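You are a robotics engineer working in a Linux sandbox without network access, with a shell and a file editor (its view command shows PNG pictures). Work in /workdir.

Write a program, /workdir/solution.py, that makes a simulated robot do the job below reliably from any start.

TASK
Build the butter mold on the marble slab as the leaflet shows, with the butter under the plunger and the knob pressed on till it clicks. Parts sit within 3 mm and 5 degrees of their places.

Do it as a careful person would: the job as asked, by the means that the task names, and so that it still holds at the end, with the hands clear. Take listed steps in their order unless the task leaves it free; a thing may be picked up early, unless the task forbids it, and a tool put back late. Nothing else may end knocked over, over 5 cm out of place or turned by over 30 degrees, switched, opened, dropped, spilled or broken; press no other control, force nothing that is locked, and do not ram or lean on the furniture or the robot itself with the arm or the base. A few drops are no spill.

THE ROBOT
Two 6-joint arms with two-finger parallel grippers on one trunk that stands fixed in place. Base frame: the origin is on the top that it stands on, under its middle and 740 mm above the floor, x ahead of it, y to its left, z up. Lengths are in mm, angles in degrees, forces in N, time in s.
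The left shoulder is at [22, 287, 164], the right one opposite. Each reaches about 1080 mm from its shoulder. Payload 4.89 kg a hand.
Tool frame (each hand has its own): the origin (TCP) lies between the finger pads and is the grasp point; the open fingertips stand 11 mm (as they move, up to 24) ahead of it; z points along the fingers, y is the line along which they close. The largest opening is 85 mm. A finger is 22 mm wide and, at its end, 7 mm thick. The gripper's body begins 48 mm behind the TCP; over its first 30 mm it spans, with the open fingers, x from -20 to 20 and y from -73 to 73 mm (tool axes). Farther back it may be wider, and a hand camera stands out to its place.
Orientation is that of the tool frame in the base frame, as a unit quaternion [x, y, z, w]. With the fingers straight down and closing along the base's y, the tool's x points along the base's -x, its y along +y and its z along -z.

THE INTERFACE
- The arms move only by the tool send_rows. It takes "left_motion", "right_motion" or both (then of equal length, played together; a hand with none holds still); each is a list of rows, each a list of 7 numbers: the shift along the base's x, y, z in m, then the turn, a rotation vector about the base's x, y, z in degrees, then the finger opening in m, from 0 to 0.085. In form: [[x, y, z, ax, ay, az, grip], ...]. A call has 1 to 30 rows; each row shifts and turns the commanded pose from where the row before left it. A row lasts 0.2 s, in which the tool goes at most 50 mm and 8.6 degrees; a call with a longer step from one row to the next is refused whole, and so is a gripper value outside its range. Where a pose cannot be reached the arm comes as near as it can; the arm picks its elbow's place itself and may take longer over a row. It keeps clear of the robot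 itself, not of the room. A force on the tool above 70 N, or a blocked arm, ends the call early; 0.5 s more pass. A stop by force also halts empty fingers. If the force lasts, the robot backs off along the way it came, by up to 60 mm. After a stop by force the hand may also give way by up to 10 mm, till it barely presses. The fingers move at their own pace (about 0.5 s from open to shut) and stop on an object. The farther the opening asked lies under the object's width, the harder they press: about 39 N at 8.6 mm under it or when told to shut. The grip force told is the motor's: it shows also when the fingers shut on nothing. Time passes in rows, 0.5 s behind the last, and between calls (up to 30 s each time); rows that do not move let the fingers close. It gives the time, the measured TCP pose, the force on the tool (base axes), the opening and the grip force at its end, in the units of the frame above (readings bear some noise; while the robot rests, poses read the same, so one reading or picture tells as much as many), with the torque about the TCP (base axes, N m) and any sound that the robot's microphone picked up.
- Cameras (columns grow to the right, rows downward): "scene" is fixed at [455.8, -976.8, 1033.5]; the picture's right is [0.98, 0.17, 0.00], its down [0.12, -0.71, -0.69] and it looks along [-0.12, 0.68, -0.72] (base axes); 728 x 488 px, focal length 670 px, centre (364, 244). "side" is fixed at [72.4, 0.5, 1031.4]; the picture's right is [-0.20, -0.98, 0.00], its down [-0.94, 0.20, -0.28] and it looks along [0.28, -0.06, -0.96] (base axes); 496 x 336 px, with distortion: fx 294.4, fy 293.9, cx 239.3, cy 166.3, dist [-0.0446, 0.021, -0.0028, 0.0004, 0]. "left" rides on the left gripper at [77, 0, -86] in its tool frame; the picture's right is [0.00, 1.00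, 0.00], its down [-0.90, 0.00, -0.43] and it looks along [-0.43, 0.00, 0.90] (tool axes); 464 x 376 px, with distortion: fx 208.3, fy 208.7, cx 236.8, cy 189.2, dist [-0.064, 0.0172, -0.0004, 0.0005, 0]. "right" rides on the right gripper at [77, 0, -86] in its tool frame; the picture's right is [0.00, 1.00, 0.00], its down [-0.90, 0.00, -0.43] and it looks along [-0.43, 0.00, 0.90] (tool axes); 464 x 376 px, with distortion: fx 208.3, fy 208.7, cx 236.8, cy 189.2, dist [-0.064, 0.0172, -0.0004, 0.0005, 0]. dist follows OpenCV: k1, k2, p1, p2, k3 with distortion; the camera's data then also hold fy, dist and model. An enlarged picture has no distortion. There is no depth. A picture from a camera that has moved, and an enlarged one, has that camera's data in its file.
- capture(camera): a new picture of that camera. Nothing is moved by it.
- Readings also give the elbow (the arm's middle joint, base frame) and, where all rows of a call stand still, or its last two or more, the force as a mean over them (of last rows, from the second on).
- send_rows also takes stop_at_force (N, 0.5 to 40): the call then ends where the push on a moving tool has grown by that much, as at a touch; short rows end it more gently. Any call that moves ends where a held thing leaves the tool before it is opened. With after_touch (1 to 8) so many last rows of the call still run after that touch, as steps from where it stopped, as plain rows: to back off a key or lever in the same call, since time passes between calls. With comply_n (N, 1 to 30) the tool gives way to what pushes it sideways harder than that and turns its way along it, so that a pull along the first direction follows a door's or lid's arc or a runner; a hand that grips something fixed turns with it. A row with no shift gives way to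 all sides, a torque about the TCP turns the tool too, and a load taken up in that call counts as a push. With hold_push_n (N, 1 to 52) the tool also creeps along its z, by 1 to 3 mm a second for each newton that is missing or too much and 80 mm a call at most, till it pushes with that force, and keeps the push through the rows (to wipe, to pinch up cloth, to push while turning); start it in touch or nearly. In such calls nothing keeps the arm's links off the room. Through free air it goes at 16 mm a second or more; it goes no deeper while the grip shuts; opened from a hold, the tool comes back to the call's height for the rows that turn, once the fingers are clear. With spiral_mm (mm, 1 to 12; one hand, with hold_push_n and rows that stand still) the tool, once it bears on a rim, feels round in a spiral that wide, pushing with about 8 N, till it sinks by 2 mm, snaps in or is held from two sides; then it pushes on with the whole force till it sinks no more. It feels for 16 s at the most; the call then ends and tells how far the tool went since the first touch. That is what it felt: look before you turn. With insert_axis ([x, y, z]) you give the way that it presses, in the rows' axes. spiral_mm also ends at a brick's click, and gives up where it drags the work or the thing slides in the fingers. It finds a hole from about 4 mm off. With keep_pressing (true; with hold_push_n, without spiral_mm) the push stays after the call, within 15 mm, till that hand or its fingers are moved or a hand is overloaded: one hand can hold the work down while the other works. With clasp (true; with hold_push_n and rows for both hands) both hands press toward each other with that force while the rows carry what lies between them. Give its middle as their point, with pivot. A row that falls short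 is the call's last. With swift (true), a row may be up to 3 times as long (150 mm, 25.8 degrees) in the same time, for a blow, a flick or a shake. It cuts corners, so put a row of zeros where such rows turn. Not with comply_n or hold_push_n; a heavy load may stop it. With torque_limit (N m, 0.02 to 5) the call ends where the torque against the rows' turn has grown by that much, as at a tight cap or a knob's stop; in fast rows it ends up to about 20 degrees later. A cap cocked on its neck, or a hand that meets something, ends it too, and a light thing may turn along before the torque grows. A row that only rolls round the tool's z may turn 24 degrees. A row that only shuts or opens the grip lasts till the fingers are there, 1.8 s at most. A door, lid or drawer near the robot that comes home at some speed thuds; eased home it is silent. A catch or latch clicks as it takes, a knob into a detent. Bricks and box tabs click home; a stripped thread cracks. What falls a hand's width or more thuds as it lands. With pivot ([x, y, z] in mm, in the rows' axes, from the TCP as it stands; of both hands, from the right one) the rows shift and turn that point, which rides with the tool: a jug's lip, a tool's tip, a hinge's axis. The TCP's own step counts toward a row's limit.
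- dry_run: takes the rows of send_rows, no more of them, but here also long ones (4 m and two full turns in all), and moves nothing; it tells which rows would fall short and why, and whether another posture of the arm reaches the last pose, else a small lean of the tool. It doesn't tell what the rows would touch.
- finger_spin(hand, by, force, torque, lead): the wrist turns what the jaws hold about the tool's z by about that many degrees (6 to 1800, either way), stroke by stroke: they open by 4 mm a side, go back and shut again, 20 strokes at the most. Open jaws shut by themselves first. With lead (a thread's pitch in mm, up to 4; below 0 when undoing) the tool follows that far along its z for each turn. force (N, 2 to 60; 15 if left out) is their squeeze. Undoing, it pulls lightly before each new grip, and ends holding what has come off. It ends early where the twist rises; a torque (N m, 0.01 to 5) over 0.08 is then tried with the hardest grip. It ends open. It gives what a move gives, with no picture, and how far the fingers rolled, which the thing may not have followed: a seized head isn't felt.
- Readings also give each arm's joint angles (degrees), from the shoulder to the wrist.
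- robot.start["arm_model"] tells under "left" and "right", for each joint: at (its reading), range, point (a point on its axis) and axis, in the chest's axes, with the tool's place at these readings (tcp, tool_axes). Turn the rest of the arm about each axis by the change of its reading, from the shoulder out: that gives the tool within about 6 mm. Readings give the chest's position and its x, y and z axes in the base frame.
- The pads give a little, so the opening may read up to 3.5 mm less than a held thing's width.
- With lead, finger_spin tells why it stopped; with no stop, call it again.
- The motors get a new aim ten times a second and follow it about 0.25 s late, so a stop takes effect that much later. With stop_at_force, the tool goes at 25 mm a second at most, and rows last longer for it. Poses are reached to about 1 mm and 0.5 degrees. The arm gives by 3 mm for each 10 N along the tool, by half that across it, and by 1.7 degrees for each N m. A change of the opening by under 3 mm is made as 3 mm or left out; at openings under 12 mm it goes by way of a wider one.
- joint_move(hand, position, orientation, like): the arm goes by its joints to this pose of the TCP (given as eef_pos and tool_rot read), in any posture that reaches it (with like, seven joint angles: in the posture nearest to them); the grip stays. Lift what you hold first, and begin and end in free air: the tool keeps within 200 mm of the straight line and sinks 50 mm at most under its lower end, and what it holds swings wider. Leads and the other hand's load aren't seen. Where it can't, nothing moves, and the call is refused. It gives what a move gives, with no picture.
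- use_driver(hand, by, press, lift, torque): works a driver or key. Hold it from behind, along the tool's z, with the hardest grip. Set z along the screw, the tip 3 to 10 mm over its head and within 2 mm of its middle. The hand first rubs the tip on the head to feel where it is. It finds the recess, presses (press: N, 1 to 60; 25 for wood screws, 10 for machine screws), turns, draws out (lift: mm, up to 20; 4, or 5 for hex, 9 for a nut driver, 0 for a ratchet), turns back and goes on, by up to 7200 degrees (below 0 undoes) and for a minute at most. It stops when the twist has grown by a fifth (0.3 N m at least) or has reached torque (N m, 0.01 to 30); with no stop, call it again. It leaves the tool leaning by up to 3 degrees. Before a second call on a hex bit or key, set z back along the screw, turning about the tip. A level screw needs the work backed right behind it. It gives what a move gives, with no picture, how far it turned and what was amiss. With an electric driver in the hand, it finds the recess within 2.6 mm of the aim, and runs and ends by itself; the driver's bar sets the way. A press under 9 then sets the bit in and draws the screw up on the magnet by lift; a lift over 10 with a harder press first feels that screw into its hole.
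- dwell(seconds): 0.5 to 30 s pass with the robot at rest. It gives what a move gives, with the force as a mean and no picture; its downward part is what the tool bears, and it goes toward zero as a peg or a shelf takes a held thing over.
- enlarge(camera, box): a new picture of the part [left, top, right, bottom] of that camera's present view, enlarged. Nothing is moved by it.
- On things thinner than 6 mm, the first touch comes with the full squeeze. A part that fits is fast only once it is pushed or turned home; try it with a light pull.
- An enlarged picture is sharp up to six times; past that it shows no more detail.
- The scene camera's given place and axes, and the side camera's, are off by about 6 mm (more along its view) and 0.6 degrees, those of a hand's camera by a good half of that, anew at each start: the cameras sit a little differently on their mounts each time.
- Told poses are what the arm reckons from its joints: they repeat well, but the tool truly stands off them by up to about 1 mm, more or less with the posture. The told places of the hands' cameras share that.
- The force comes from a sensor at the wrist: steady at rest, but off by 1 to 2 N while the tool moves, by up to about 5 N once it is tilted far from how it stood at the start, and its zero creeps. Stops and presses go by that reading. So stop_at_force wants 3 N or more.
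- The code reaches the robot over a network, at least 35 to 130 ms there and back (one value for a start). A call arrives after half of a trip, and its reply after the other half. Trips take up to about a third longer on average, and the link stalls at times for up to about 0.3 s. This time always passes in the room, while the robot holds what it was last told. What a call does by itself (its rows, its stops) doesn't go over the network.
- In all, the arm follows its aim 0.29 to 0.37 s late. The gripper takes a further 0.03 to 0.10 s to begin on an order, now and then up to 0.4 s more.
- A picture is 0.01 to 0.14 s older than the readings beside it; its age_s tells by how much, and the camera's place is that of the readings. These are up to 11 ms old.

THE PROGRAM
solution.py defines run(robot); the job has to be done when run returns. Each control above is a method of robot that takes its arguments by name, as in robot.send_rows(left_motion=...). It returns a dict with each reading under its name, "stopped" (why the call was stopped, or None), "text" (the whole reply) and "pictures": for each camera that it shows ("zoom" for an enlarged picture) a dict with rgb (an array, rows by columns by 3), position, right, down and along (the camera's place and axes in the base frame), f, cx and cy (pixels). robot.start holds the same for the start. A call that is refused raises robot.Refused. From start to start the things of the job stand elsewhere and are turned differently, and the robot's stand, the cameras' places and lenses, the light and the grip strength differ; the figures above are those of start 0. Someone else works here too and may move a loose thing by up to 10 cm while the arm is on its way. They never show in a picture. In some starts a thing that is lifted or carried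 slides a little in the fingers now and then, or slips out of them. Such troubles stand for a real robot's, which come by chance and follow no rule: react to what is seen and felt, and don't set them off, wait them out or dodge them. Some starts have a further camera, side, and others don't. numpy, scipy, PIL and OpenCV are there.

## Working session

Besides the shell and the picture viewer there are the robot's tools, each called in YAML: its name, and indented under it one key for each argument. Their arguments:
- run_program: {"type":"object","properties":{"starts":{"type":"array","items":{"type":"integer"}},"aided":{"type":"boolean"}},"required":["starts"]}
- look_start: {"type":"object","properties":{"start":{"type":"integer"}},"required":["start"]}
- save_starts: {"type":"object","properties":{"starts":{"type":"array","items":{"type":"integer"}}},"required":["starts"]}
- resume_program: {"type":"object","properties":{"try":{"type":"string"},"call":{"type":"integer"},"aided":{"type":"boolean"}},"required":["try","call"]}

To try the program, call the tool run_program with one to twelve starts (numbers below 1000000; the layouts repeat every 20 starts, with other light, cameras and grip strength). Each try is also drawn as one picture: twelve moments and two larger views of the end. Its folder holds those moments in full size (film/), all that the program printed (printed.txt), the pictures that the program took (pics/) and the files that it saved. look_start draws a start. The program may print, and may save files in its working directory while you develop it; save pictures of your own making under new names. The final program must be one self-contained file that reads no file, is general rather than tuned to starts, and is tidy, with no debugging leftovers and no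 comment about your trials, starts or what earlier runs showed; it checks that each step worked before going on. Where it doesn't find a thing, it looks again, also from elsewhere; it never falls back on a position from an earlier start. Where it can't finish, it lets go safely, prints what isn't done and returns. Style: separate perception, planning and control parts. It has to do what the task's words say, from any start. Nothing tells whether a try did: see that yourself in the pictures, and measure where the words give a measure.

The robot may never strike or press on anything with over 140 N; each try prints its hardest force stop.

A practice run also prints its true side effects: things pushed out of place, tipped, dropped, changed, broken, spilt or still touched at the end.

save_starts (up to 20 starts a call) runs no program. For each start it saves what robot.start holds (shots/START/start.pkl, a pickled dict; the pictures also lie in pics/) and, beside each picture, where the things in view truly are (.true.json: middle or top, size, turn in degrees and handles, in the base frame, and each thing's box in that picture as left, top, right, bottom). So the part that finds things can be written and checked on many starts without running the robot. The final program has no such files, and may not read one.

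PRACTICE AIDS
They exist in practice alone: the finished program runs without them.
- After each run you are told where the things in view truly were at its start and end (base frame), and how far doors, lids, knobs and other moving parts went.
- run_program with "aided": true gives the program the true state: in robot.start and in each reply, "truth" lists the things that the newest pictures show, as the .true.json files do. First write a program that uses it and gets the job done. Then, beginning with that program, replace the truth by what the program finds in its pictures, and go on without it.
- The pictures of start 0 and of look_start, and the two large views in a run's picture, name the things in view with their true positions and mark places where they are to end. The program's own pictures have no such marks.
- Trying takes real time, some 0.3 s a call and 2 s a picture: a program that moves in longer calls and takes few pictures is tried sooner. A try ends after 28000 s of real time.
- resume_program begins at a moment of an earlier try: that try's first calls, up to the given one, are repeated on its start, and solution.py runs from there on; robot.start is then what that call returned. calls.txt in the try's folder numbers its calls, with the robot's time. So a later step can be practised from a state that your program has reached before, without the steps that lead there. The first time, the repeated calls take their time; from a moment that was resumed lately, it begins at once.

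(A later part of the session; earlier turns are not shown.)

run_program:
  starts: [80,81,82,83,84,85,86,87,88,89]

```text
start 80: the program ran to its end; ended at 725 s after 313 calls; force stops 0; side effects: none; picture: runs/044_start80/film.png
truly, at the start (base frame, mm): marble slab middle [317.0, -57.0, 14.0], turned -92.0 degrees; long mold board middle [437.0, 214.0, 38.0], turned -93.0 degrees; short mold board middle [383.0, 217.0, 42.0], turned -93.0 degrees; long mold board middle [329.0, 220.0, 38.0], turned -93.0 degrees; short mold board middle [275.0, 223.0, 42.0], turned -93.0 degrees; cold butter block middle [420.0, -265.0, 23.0], turned 19.0 degrees; butter plunger middle [449.0, -412.0, 39.0], turned 28.0 degrees; mold yoke middle [208.0, -354.0, 13.0], turned 122.0 degrees; plunger knob middle [322.0, -252.0, 26.0], turned -88.0 degrees; butter mold leaflet middle [597.0, -40.0, 133.0], turned -90.0 degrees; green rack board middle [356.0, 219.0, 10.0], turned -93.0 degrees; green parts board middle [326.0, -297.0, 9.0], turned -88.0 degrees; notebook middle [581.0, -550.0, 7.0], turned -86.0 degrees
truly, at the end (base frame, mm): marble slab middle [317.0, -57.0, 14.0], turned -92.0 degrees; long mold board middle [285.0, -56.0, 50.0], turned -92.0 degrees; short mold board middle [319.0, -7.0, 62.0], turned -2.0 degrees; long mold board middle [350.0, -59.0, 50.0], turned -92.0 degrees; short mold board middle [316.0, -108.0, 62.0], turned -3.0 degrees; cold butter block middle [317.0, -57.0, 43.0], turned 87.0 degrees; butter plunger middle [318.0, -56.0, 92.0], turned 88.0 degrees; mold yoke middle [318.0, -57.0, 86.0], turned -92.0 degrees; plunger knob middle [318.0, -56.0, 133.0], turned -47.0 degrees; green parts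 board middle [326.0, -297.0, 9.0], turned -88.0 degrees; green rack board middle [356.0, 219.0, 10.0], turned -93.0 degrees; butter mold leaflet middle [597.0, -40.0, 133.0], turned -90.0 degrees
[313   725] The butter mold is built.
[313   725] END built 8

start 81: the program ran to its end; ended at 844 s after 379 calls; force stops 0; side effects: none; picture: runs/044_start81/film.png
truly, at the start (base frame, mm): marble slab middle [281.0, 60.0, 14.0], turned -97.0 degrees; long mold board middle [379.0, 349.0, 38.0], turned -84.0 degrees; short mold board middle [326.0, 344.0, 42.0], turned -84.0 degrees; long mold board middle [272.0, 338.0, 38.0], turned -84.0 degrees; short mold board middle [218.0, 333.0, 42.0], turned -84.0 degrees; cold butter block middle [345.0, -165.0, 23.0], turned -179.0 degrees; butter plunger middle [393.0, -273.0, 40.0], turned -7.0 degrees; mold yoke middle [184.0, -288.0, 14.0], turned 160.0 degrees; plunger knob middle [356.0, -89.0, 26.0], turned 151.0 degrees; butter mold leaflet middle [536.0, 93.0, 133.0], turned -90.0 degrees; green rack board middle [299.0, 341.0, 10.0], turned -84.0 degrees
truly, at the end (base frame, mm): marble slab middle [281.0, 60.0, 14.0], turned -97.0 degrees; long mold board middle [250.0, 64.0, 50.0], turned 84.0 degrees; short mold board middle [287.0, 110.0, 62.0], turned -7.0 degrees; long mold board middle [313.0, 57.0, 50.0], turned 84.0 degrees; short mold board middle [276.0, 11.0, 62.0], turned -7.0 degrees; cold butter block middle [281.0, 61.0, 43.0], turned -98.0 degrees; butter plunger middle [282.0, 61.0, 92.0], turned 83.0 degrees; mold yoke middle [282.0, 60.0, 86.0], turned 83.0 degrees; plunger knob middle [282.0, 61.0, 133.0], turned 172.0 degrees; green rack board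 middle [297.0, 341.0, 10.0], turned -84.0 degrees; green parts board middle [266.0, -188.0, 9.0], turned -90.0 degrees; butter mold leaflet middle [536.0, 93.0, 133.0], turned -90.0 degrees
[164   337] Trying again: the left hand was stopped on its way.
[164   337] Trying again: the short board slipped out of the fingers.
[290   632] Trying again: the plunger has slid in the fingers.
[379   844] The butter mold is built.
[379   844] END built 8

start 82: the program ran to its end; ended at 836 s after 349 calls; force stops 0; side effects: none; picture: runs/044_start82/film.png
truly, at the start (base frame, mm): marble slab middle [255.0, 94.0, 14.0], turned -89.0 degrees; long mold board middle [365.0, 310.0, 38.0], turned -96.0 degrees; short mold board middle [312.0, 316.0, 42.0], turned -96.0 degrees; long mold board middle [258.0, 321.0, 38.0], turned -96.0 degrees; short mold board middle [204.0, 327.0, 42.0], turned -96.0 degrees; cold butter block middle [343.0, -204.0, 23.0], turned -17.0 degrees; butter plunger middle [300.0, -295.0, 41.0], turned 103.0 degrees; mold yoke middle [173.0, -149.0, 24.0], turned 90.0 degrees; plunger knob middle [261.0, -143.0, 26.0], turned -154.0 degrees; butter mold leaflet middle [539.0, 111.0, 133.0], turned -87.0 degrees; ball of twine middle [576.0, 610.0, 35.0], turned -160.0 degrees; green rack board middle [285.0, 318.0, 10.0], turned -96.0 degrees
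truly, at the end (base frame, mm): marble slab middle [255.0, 94.0, 14.0], turned -89.0 degrees; long mold board middle [224.0, 93.0, 50.0], turned 92.0 degrees; short mold board middle [254.0, 144.0, 62.0], turned -179.0 degrees; long mold board middle [288.0, 94.0, 50.0], turned 91.0 degrees; short mold board middle [257.0, 43.0, 62.0], turned 1.0 degrees; cold butter block middle [254.0, 94.0, 43.0], turned 92.0 degrees; butter plunger middle [257.0, 94.0, 92.0], turned 91.0 degrees; mold yoke middle [256.0, 93.0, 86.0], turned 91.0 degrees; plunger knob middle [257.0, 94.0, 133.0], turned -47.0 degrees; green rack board middle [283.0, 318.0, 10.0], turned -96.0 degrees; green parts board middle [267.0, -172.0, 9.0], turned -100.0 degrees; butter mold leaflet middle [539.0, 111.0, 133.0], turned -87.0 degrees
[304   708] Trying again: there is no free way for the right hand.
[306   717] Trying again: there is no free way for the right hand.
[308   726] Trying again: there is no free way for the right hand.
[310   734] Trying again: there is no free way for the right hand.
[312   742] Trying again: there is no free way for the right hand.
[313   745] Trying again: the right hand did not get where it was sent.
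[314   746] Trying again: the right hand did not get where it was sent.
[349   836] The butter mold is built.
[349   836] END built 8

start 83: the program ran to its end; ended at 792 s after 362 calls; force stops 0; side effects: none; picture: runs/044_start83/film.png
truly, at the start (base frame, mm): marble slab middle [315.0, 25.0, 14.0], turned -78.0 degrees; long mold board middle [417.0, 270.0, 38.0], turned -101.0 degrees; short mold board middle [363.0, 280.0, 42.0], turned -101.0 degrees; long mold board middle [310.0, 290.0, 38.0], turned -101.0 degrees; short mold board middle [257.0, 301.0, 42.0], turned -101.0 degrees; cold butter block middle [392.0, -166.0, 23.0], turned -78.0 degrees; butter plunger middle [365.0, -339.0, 42.0], turned 140.0 degrees; mold yoke middle [205.0, -284.0, 16.0], turned -33.0 degrees; plunger knob middle [235.0, -145.0, 26.0], turned -14.0 degrees; butter mold leaflet middle [591.0, -28.0, 133.0], turned -90.0 degrees; green rack board middle [337.0, 285.0, 10.0], turned -101.0 degrees; green parts board middle [335.0, -234.0, 9.0], turned -78.0 degrees
truly, at the end (base frame, mm): marble slab middle [315.0, 25.0, 14.0], turned -78.0 degrees; long mold board middle [284.0, 18.0, 50.0], turned 102.0 degrees; short mold board middle [304.0, 73.0, 62.0], turned -168.0 degrees; long mold board middle [346.0, 31.0, 50.0], turned 102.0 degrees; short mold board middle [326.0, -25.0, 62.0], turned -168.0 degrees; cold butter block middle [312.0, 24.0, 43.0], turned -78.0 degrees; butter plunger middle [314.0, 24.0, 92.0], turned -78.0 degrees; mold yoke middle [315.0, 24.0, 86.0], turned -78.0 degrees; plunger knob middle [314.0, 24.0, 133.0], turned -1.0 degrees; green parts board middle [335.0, -234.0, 9.0], turned -78.0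 degrees; green rack board middle [339.0, 285.0, 10.0], turned -101.0 degrees; butter mold leaflet middle [591.0, -28.0, 133.0], turned -90.0 degrees
[288   625] Trying again: the fingers did not close on the yoke.
[291   629] gone ['yoke'] # 63
[362   792] The butter mold is built.
[362   792] END built 8

start 84: the program ran to its end; ended at 850 s after 396 calls; force stops 0; side effects: none; picture: runs/044_start84/film.png
truly, at the start (base frame, mm): marble slab middle [259.0, 60.0, 14.0], turned -94.0 degrees; long mold board middle [368.0, 332.0, 38.0], turned -92.0 degrees; short mold board middle [314.0, 334.0, 42.0], turned -92.0 degrees; long mold board middle [260.0, 335.0, 38.0], turned -92.0 degrees; short mold board middle [206.0, 337.0, 42.0], turned -92.0 degrees; cold butter block middle [359.0, -193.0, 23.0], turned 56.0 degrees; butter plunger middle [393.0, -291.0, 42.0], turned -2.0 degrees; mold yoke middle [195.0, -170.0, 22.0], turned -13.0 degrees; plunger knob middle [257.0, -69.0, 17.0], turned -41.0 degrees; butter mold leaflet middle [545.0, 30.0, 133.0], turned -86.0 degrees; ball of twine middle [576.0, 610.0, 35.0], turned -160.0 degrees; green parts board middle [303.0, -194.0, 9.0], turned -88.0 degrees; green rack board middle [287.0, 334.0, 10.0], turned -92.0 degrees; notebook middle [531.0, -450.0, 7.0], turned -86.0 degrees
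truly, at the end (base frame, mm): marble slab middle [259.0, 60.0, 14.0], turned -94.0 degrees; long mold board middle [227.0, 62.0, 50.0], turned 86.0 degrees; short mold board middle [263.0, 110.0, 62.0], turned 176.0 degrees; long mold board middle [290.0, 57.0, 50.0], turned -94.0 degrees; short mold board middle [255.0, 9.0, 62.0], turned -4.0 degrees; cold butter block middle [258.0, 60.0, 43.0], turned 86.0 degrees; butter plunger middle [259.0, 60.0, 92.0], turned 86.0 degrees; mold yoke middle [260.0, 60.0, 86.0], turned -94.0 degrees; plunger knob middle [259.0, 60.0, 133.0], turned -121.0 degrees; green rack board middle [287.0, 334.0, 10.0], turned -92.0 degrees; green parts board middle [303.0, -194.0, 9.0], turned -88.0 degrees
[190   384] Trying again: the short board has slid in the fingers.
[231   486] Trying again: the butter has slid in the fingers.
[238   505] Trying again: the butter has slid in the fingers.
[290   622] Trying again: the right hand was stopped on its way.
[290   622] Trying again: the plunger slipped out of the fingers.
[396   850] The butter mold is built.
[396   850] END built 8

start 85: the program ran to its end; ended at 825 s after 372 calls; force stops 0; side effects: none; picture: runs/044_start85/film.png
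truly, at the start (base frame, mm): marble slab middle [325.0, 61.0, 14.0], turned -83.0 degrees; long mold board middle [430.0, 337.0, 38.0], turned -92.0 degrees; short mold board middle [376.0, 339.0, 42.0], turned -92.0 degrees; long mold board middle [322.0, 340.0, 38.0], turned -92.0 degrees; short mold board middle [268.0, 341.0, 42.0], turned -92.0 degrees; cold butter block middle [427.0, -167.0, 23.0], turned -39.0 degrees; butter plunger middle [442.0, -292.0, 42.0], turned 77.0 degrees; mold yoke middle [240.0, -273.0, 14.0], turned -74.0 degrees; plunger knob middle [294.0, -120.0, 26.0], turned 36.0 degrees; butter mold leaflet middle [595.0, 65.0, 133.0], turned -89.0 degrees; green parts board middle [346.0, -195.0, 9.0], turned -90.0 degrees; green rack board middle [349.0, 339.0, 10.0], turned -92.0 degrees; ball of twine middle [626.0, 610.0, 35.0], turned -160.0 degrees; notebook middle [581.0, -450.0, 7.0], turned -86.0 degrees
truly, at the end (base frame, mm): marble slab middle [325.0, 61.0, 14.0], turned -83.0 degrees; long mold board middle [294.0, 57.0, 50.0], turned 97.0 degrees; short mold board middle [319.0, 110.0, 62.0], turned -173.0 degrees; long mold board middle [358.0, 65.0, 50.0], turned 97.0 degrees; short mold board middle [332.0, 11.0, 62.0], turned -173.0 degrees; cold butter block middle [324.0, 61.0, 43.0], turned 97.0 degrees; butter plunger middle [325.0, 61.0, 92.0], turned 97.0 degrees; mold yoke middle [325.0, 61.0, 86.0], turned -83.0 degrees; plunger knob middle [325.0, 61.0, 133.0], turned 58.0 degrees; green rack board middle [349.0, 339.0, 10.0], turned -91.0 degrees; green parts board middle [346.0, -195.0, 9.0], turned -90.0 degrees
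[100   192] Trying again: the left hand was stopped on its way.
[100   192] Trying again: the long board slipped out of the fingers.
[264   593] Trying again: the right hand was stopped on its way.
[264   593] Trying again: the plunger slipped out of the fingers.
[372   825] The butter mold is built.
[372   825] END built 8

start 86: the program ran to its end; ended at 926 s after 436 calls; force stops 0; side effects: none; picture: runs/044_start86/film.png
truly, at the start (base frame, mm): marble slab middle [287.0, 89.0, 14.0], turned -85.0 degrees; long mold board middle [360.0, 310.0, 38.0], turned -92.0 degrees; short mold board middle [306.0, 312.0, 42.0], turned -92.0 degrees; long mold board middle [252.0, 313.0, 38.0], turned -92.0 degrees; short mold board middle [198.0, 315.0, 42.0], turned -92.0 degrees; cold butter block middle [366.0, -145.0, 23.0], turned 121.0 degrees; butter plunger middle [282.0, -315.0, 42.0], turned -105.0 degrees; mold yoke middle [120.0, -161.0, 6.0], turned -121.0 degrees; plunger knob middle [276.0, -170.0, 26.0], turned -102.0 degrees; butter mold leaflet middle [538.0, 80.0, 133.0], turned -90.0 degrees; green rack board middle [279.0, 312.0, 10.0], turned -92.0 degrees; ball of twine middle [576.0, 610.0, 35.0], turned -160.0 degrees; green parts board middle [269.0, -214.0, 9.0], turned -102.0 degrees; notebook middle [531.0, -450.0, 7.0], turned -86.0 degrees
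truly, at the end (base frame, mm): marble slab middle [287.0, 89.0, 14.0], turned -85.0 degrees; long mold board middle [256.0, 87.0, 50.0], turned 95.0 degrees; short mold board middle [284.0, 139.0, 62.0], turned -176.0 degrees; long mold board middle [320.0, 91.0, 50.0], turned 95.0 degrees; short mold board middle [292.0, 39.0, 62.0], turned 4.0 degrees; cold butter block middle [285.0, 88.0, 43.0], turned -85.0 degrees; butter plunger middle [288.0, 90.0, 92.0], turned -85.0 degrees; mold yoke middle [288.0, 89.0, 86.0], turned -85.0 degrees; plunger knob middle [288.0, 90.0, 133.0], turned -82.0 degrees; green rack board middle [281.0, 312.0, 10.0], turned -91.0 degrees; green parts board middle [269.0, -214.0, 9.0], turned -102.0 degrees; butter mold leaflet middle [538.0, 80.0, 133.0], turned -90.0 degrees
[117   192] gone ['short board'] # 36
[229   481] Trying again: the butter has slid in the fingers.
[333   716] Trying again: the right hand was stopped on its way.
[333   716] Trying again: the yoke slipped out of the fingers.
[355   754] Trying again: the right hand was stopped on its way.
[355   754] Trying again: the yoke slipped out of the fingers.
[436   926] The butter mold is built.
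[436   926] END built 8

start 87: the program ran to its end; ended at 727 s after 321 calls; force stops 0; side effects: none; picture: runs/044_start87/film.png
truly, at the start (base frame, mm): marble slab middle [256.0, 18.0, 14.0], turned -108.0 degrees; long mold board middle [391.0, 289.0, 38.0], turned -90.0 degrees; short mold board middle [337.0, 290.0, 42.0], turned -90.0 degrees; long mold board middle [283.0, 290.0, 38.0], turned -90.0 degrees; short mold board middle [229.0, 290.0, 42.0], turned -90.0 degrees; cold butter block middle [398.0, -152.0, 23.0], turned 100.0 degrees; butter plunger middle [321.0, -339.0, 42.0], turned -92.0 degrees; mold yoke middle [138.0, -242.0, 6.0], turned 71.0 degrees; plunger knob middle [288.0, -229.0, 26.0], turned -101.0 degrees; butter mold leaflet middle [554.0, 27.0, 133.0], turned -91.0 degrees; green rack board middle [310.0, 290.0, 10.0], turned -90.0 degrees; green parts board middle [296.0, -245.0, 9.0], turned -90.0 degrees
truly, at the end (base frame, mm): marble slab middle [256.0, 18.0, 14.0], turned -108.0 degrees; long mold board middle [226.0, 28.0, 50.0], turned 72.0 degrees; short mold board middle [272.0, 66.0, 62.0], turned 162.0 degrees; long mold board middle [286.0, 8.0, 50.0], turned 72.0 degrees; short mold board middle [241.0, -29.0, 62.0], turned -19.0 degrees; cold butter block middle [257.0, 18.0, 43.0], turned 74.0 degrees; butter plunger middle [257.0, 19.0, 92.0], turned -108.0 degrees; mold yoke middle [257.0, 19.0, 86.0], turned 72.0 degrees; plunger knob middle [257.0, 19.0, 133.0], turned -74.0 degrees; green parts board middle [296.0, -245.0, 9.0], turned -90.0 degrees; green rack board middle [311.0, 290.0, 10.0], turned -91.0 degrees
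[321   727] The butter mold is built.
[321   727] END built 8

start 88: the program ran to its end; ended at 747 s after 342 calls; force stops 0; side effects: none; picture: runs/044_start88/film.png
truly, at the start (base frame, mm): marble slab middle [270.0, 83.0, 14.0], turned -95.0 degrees; long mold board middle [377.0, 319.0, 38.0], turned -98.0 degrees; short mold board middle [324.0, 327.0, 42.0], turned -98.0 degrees; long mold board middle [270.0, 334.0, 38.0], turned -98.0 degrees; short mold board middle [217.0, 342.0, 42.0], turned -98.0 degrees; cold butter block middle [262.0, -102.0, 22.0], turned 178.0 degrees; butter plunger middle [314.0, -278.0, 42.0], turned 134.0 degrees; mold yoke middle [121.0, -236.0, 10.0], turned -118.0 degrees; plunger knob middle [271.0, -173.0, 26.0], turned -84.0 degrees; butter mold leaflet middle [548.0, 86.0, 133.0], turned -93.0 degrees; green rack board middle [297.0, 331.0, 10.0], turned -98.0 degrees; ball of twine middle [576.0, 610.0, 35.0], turned -160.0 degrees; green parts board middle [278.0, -217.0, 9.0], turned -84.0 degrees; notebook middle [531.0, -450.0, 7.0], turned -86.0 degrees
truly, at the end (base frame, mm): marble slab middle [270.0, 83.0, 14.0], turned -95.0 degrees; long mold board middle [238.0, 85.0, 50.0], turned 85.0 degrees; short mold board middle [275.0, 132.0, 62.0], turned 175.0 degrees; long mold board middle [302.0, 79.0, 50.0], turned 85.0 degrees; short mold board middle [266.0, 33.0, 62.0], turned -5.0 degrees; cold butter block middle [268.0, 82.0, 43.0], turned -93.0 degrees; butter plunger middle [271.0, 83.0, 92.0], turned -95.0 degrees; mold yoke middle [271.0, 83.0, 86.0], turned 85.0 degrees; plunger knob middle [271.0, 83.0, 133.0], turned -47.0 degrees; green rack board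 middle [297.0, 331.0, 10.0], turned -98.0 degrees; green parts board middle [278.0, -217.0, 9.0], turned -84.0 degrees; butter mold leaflet middle [548.0, 86.0, 133.0], turned -93.0 degrees
[342   748] The butter mold is built.
[342   748] END built 8

start 89: the program ran to its end; ended at 782 s after 357 calls; force stops 0; side effects: none; picture: runs/044_start89/film.png
truly, at the start (base frame, mm): marble slab middle [321.0, 119.0, 14.0], turned -84.0 degrees; long mold board middle [407.0, 395.0, 38.0], turned -78.0 degrees; short mold board middle [355.0, 383.0, 42.0], turned -78.0 degrees; long mold board middle [302.0, 372.0, 38.0], turned -78.0 degrees; short mold board middle [249.0, 360.0, 42.0], turned -78.0 degrees; cold butter block middle [371.0, -106.0, 23.0], turned -81.0 degrees; butter plunger middle [389.0, -261.0, 42.0], turned -83.0 degrees; mold yoke middle [242.0, -242.0, 14.0], turned 15.0 degrees; plunger knob middle [299.0, -104.0, 26.0], turned 55.0 degrees; butter mold leaflet middle [599.0, 90.0, 133.0], turned -90.0 degrees; green rack board middle [328.0, 378.0, 10.0], turned -78.0 degrees; green parts board middle [311.0, -172.0, 9.0], turned -81.0 degrees
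truly, at the end (base frame, mm): marble slab middle [321.0, 119.0, 14.0], turned -84.0 degrees; long mold board middle [290.0, 116.0, 50.0], turned 96.0 degrees; short mold board middle [317.0, 169.0, 62.0], turned -175.0 degrees; long mold board middle [353.0, 122.0, 50.0], turned 96.0 degrees; short mold board middle [327.0, 69.0, 62.0], turned 5.0 degrees; cold butter block middle [319.0, 119.0, 43.0], turned -84.0 degrees; butter plunger middle [322.0, 121.0, 92.0], turned -85.0 degrees; mold yoke middle [322.0, 120.0, 86.0], turned 96.0 degrees; plunger knob middle [322.0, 121.0, 133.0], turned 75.0 degrees; green rack board middle [328.0, 378.0, 10.0], turned -78.0 degrees; green parts board middle [311.0, -172.0, 9.0], turned -81.0 degrees
[357   782] The butter mold is built.
[357   782] END built 8
```

```bash
cd /workdir && for s in 80 81 82 83 84 85 86 87 88 89; do echo "== $s"; grep -E "mount|level|DRAG butter" runs/044_start$s/log.txt | cut -c1-150; done; awk -F'[][ ]+' '$2>=296 && $2<=325' runs/044_start82/log.txt | cut -c1-260
```

```text
== 80
[ 17    29]   mount 0.90 [317.2  -58.13  14.  ] [87.6  0.   0. ] [ 0.36 -0.67 -0.93  0.11  0.06  0.16] # 2 4.6s
[ 27    51]   mount 0.89 [316.7  -57.28  14.  ] [87.8  0.   0. ] [-2.01  0.66 -2.13 -0.06  0.12 -0.23] # 3 4.4s
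[207   452]   level butter [-0.03  0.58  0.    0.    0.   -0.48] 
== 81
[ 17    30]   mount 0.91 [280.77  59.59  14.  ] [83.5 -0.   0. ] [-0.43 -2.88  0.63  0.04 -0.24 -0.02] # 2 4.8s
[ 27    57]   mount 0.87 [280.19  60.12  14.  ] [83.4  0.   0. ] [ 0.6   1.31 -3.09 -0.17  0.12 -0.23] # 3 4.6s
[272   590]   level butter [ 1.1   0.33  0.   -0.   -0.   -1.58] 
== 82
[ 17    31]   mount 0.91 [254.59  94.34  14.  ] [91.7 -0.  -0. ] [-1.98  1.06  3.1   0.01 -0.23  0.27] # 2 4.8s
[ 27    55]   mount 0.90 [255.28  94.17  14.  ] [91.5 -0.  -0. ] [ 0.51 -1.28  1.55  0.26 -0.41  0.08] # 3 4.1s
[228   523]   level butter [ 0.15 -1.63  0.    0.    0.    0.29] 
[237   543] DRAG butter [254.86  93.58  43.  ] 1 [ 1.62  0.19 -0.  ]
[241   553]   level butter [ 0.29 -1.47  0.    0.    0.    0.27] 
== 83
[ 17    28]   mount 0.91 [315.68  25.73  14.  ] [102.5  -0.   -0. ] [-0.17 -0.14  2.24  0.22  0.06  0.08] # 2 4.4s
[ 27    54]   mount 0.91 [315.35  25.24  14.  ] [102.2  -0.   -0. ] [ 1.04  2.38  1.5   0.4  -0.07 -0.11] # 3 3.8s
[217   456]   level butter [-0.52 -2.32  0.    0.    0.   -0.05] 
[226   476] DRAG butter [316.62  25.02  43.  ] 1 [-2.38  0.02 -0.  ]
[230   486]   level butter [-0.52 -1.69  0.    0.    0.   -0.29] 
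[239   505] DRAG butter [315.91  24.89  43.  ] 1 [-1.76  0.15 -0.  ]
[243   516]   level butter [-0.78  0.84  0.    0.    0.    0.13] 
== 84
[ 17    31]   mount 0.91 [258.92  59.95  14.  ] [85.8 -0.   0. ] [ 1.36  2.04 -3.66  0.01 -0.01  0.03] # 2 4.7s
[ 27    57]   mount 0.91 [258.27  59.9   14.  ] [85.9 -0.   0. ] [-2.28  2.17 -1.83 -0.26 -0.1  -0.04] # 3 4.7s
[262   565]   level butter [-0.05  1.56  0.    0.    0.   -0.19] 
[271   584] DRAG butter [258.1   60.26  43.  ] 1 [ 1.56 -0.06 -0.  ]
[275   594]   level butter [-0.    0.82  0.    0.    0.   -0.05] 
== 85
[ 17    31]   mount 0.91 [325.52  61.04  14.  ] [97.1  0.  -0. ] [-0.85 -0.34  0.14 -0.1   0.17  0.04] # 2 4.7s
[ 27    53]   mount 0.91 [325.18  61.79  14.  ] [97.1  0.  -0. ] [ 1.61  1.72  0.88 -0.06  0.09  0.07] # 3 4.1s
[235   519]   level butter [ 0.7   2.19 -0.   -0.    0.    0.18] 
[244   540] DRAG butter [325.85  62.57  43.  ] 1 [-2.26  0.42  0.  ]
[248   549]   level butter [ 0.14  1.4  -0.   -0.    0.   -0.17] 
== 86
[ 17    30]   mount 0.89 [287.2   89.21  14.  ] [94.8  0.  -0. ] [ 1.37  3.57  2.38  0.11 -0.04 -0.09] # 2 4.8s
[ 27    53]   mount 0.92 [287.69  88.83  14.  ] [95.1  0.  -0. ] [-0.51  0.73  9.59 -0.42 -0.39  0.29] # 3 4.6s
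[253   538]   level butter [ 0.46  2.71  0.   -0.   -0.   -0.22] 
[262   558] DRAG butter [288.22  87.91  43.  ] 1 [-2.74  0.22 -0.  ]
[266   568]   level butter [ 0.64  1.66  0.   -0.   -0.   -0.2 ] 
[275   588] DRAG butter [288.7   88.24  43.  ] 1 [-1.71  0.49 -0.  ]
[279   598]   level butter [ 0.71  1.56  0.   -0.   -0.   -0.23] 
[288   618] DRAG butter [287.31  88.06  43.  ] 1 [-1.62  0.57 -0.  ]
== 87
[ 17    28]   mount 0.89 [255.97  17.17  14.  ] [72.2  0.  -0. ] [-0.05 -1.81 -5.25  0.01 -0.31 -0.13] # 2 4.5s
[ 27    54]   mount 0.89 [255.79  17.54  14.  ] [72.1  0.  -0. ] [ 2.09  1.91  4.8  -0.15  0.06 -0.07] # 3 4.8s
[216   498]   level butter [-0.43 -1.35  0.   -0.   -0.    1.39] 
== 88
[ 17    30]   mount 0.93 [270.1  83.4  14. ] [84.9 -0.  -0. ] [-1.08 -2.1   9.27  0.19  0.06  0.02] # 2 4.7s
[ 27    53]   mount 0.93 [270.57  82.89  14.  ] [84.8 -0.  -0. ] [-0.52  1.31  2.09 -0.06 -0.19  0.01] # 3 4.7s
[215   463]   level butter [ 0.39 -2.1   0.    0.   -0.    0.42] 
[224   482] DRAG butter [271.09  82.99  43.  ] 1 [-2.13 -0.2  -0.  ]
[228   491]   level butter [ 0.21 -1.8   0.    0.    0.    0.37] 
[237   511] DRAG butter [270.78  82.83  43.  ] 1 [-1.82 -0.05 -0.  ]
[241   520]   level butter [0.09 0.68 0.   0.   0.   0.28] 
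== 89
[ 17    30]   mount 0.91 [320.56 119.11  14.  ] [95.8 -0.  -0. ] [ 0.62  0.04 -2.91  0.22  0.12 -0.06] # 2 4.8s
[ 27    54]   mount 0.92 [321.31 119.45  14.  ] [95.7 -0.  -0. ] [-0.86  2.07 -2.11  0.21 -0.22 -0.31] # 3 4.1s
[230   483]   level butter [ 0.04  2.32  0.   -0.    0.   -0.2 ] 
[239   504] DRAG butter [321.6  119.36  43.  ] 1 [ 2.31  0.19 -0.  ]
[243   513]   level butter [-0.16 -2.43  0.   -0.    0.    0.04] 
[252   534] DRAG butter [321.45 119.33  43.  ] 1 [-2.44 -0.08 -0.  ]
[256   543]   level butter [-0.38 -1.3   0.   -0.    0.   -0.68] 
[297   690]   feel left stop left [-0.14  0.59 -2.15] F [0.5 0.1 2. ] 
[298   692]   fingers left 56 gap 56.3 N 0.1
[301   694]   measure yoke 0.90 off [-0.72 -0.61  0.28 -0.08 -0.09 -0.22] # 72 1.4s 
[301   694] STATE 7 built
[304   708] Trying again: there is no free way for the right hand.
[306   717] Trying again: there is no free way for the right hand.
[308   726] Trying again: there is no free way for the right hand.
[310   734] Trying again: there is no free way for the right hand.
[312   742] Trying again: there is no free way for the right hand.
[313   742]       >> send_rows None ['right hand out of reach, approached as far as the arm can: row 1 (row 1: joint 3 at its end (1 is at the shoulder); short by 13.0 mm and 0.0 degrees)']
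[313   745] Trying again: the right hand did not get where it was sent.
[314   745]       >> send_rows None ['right hand out of reach, approached as far as the arm can: row 1 (row 1: joint 3 at its end (1 is at the shoulder); short by 14.0 mm and 0.0 degrees)']
[314   746] Trying again: the right hand did not get where it was sent.
[322   765]   fit knob 0.96 [ 260.8 -142.7   26. ] [-0.1 -0.4 -0.2] # 73 0.7s locate
[322   765] plan_pick ('right', 'knob', array([ 261., -143.,   45.]), 'lean', 0, 'open', 58, '', 'handovers', 0, 'seat lean', 0) 0.9s
[323   768]   fingers right 58 gap 58.0 N 0.0
[325   772]   fit knob 0.91 [ 260.5 -142.2   26.2] [ 0.7  0.1 -0.2] # 74 0.1s confirm_unmoved
```

```bash
cd /workdir; ls; wc -l src/*.py; ls runs | tail -15
```

```text
__pycache__
build.sh
dev
mont.py
pics
res.sh
runs
shots
solution.py
src
src_v1
src_v2
src_v3
src_v4
start0
summ.py
    95 src/00_head.py
   445 src/10_models.py
   423 src/20_perception.py
   636 src/30_planning.py
   135 src/40_control.py
   553 src/50_job.py
  2287 total
039_start78
039_start79
041_start77
042_start70
043_start78
044_start80
044_start81
044_start82
044_start83
044_start84
044_start85
044_start86
044_start87
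044_start88
044_start89
```

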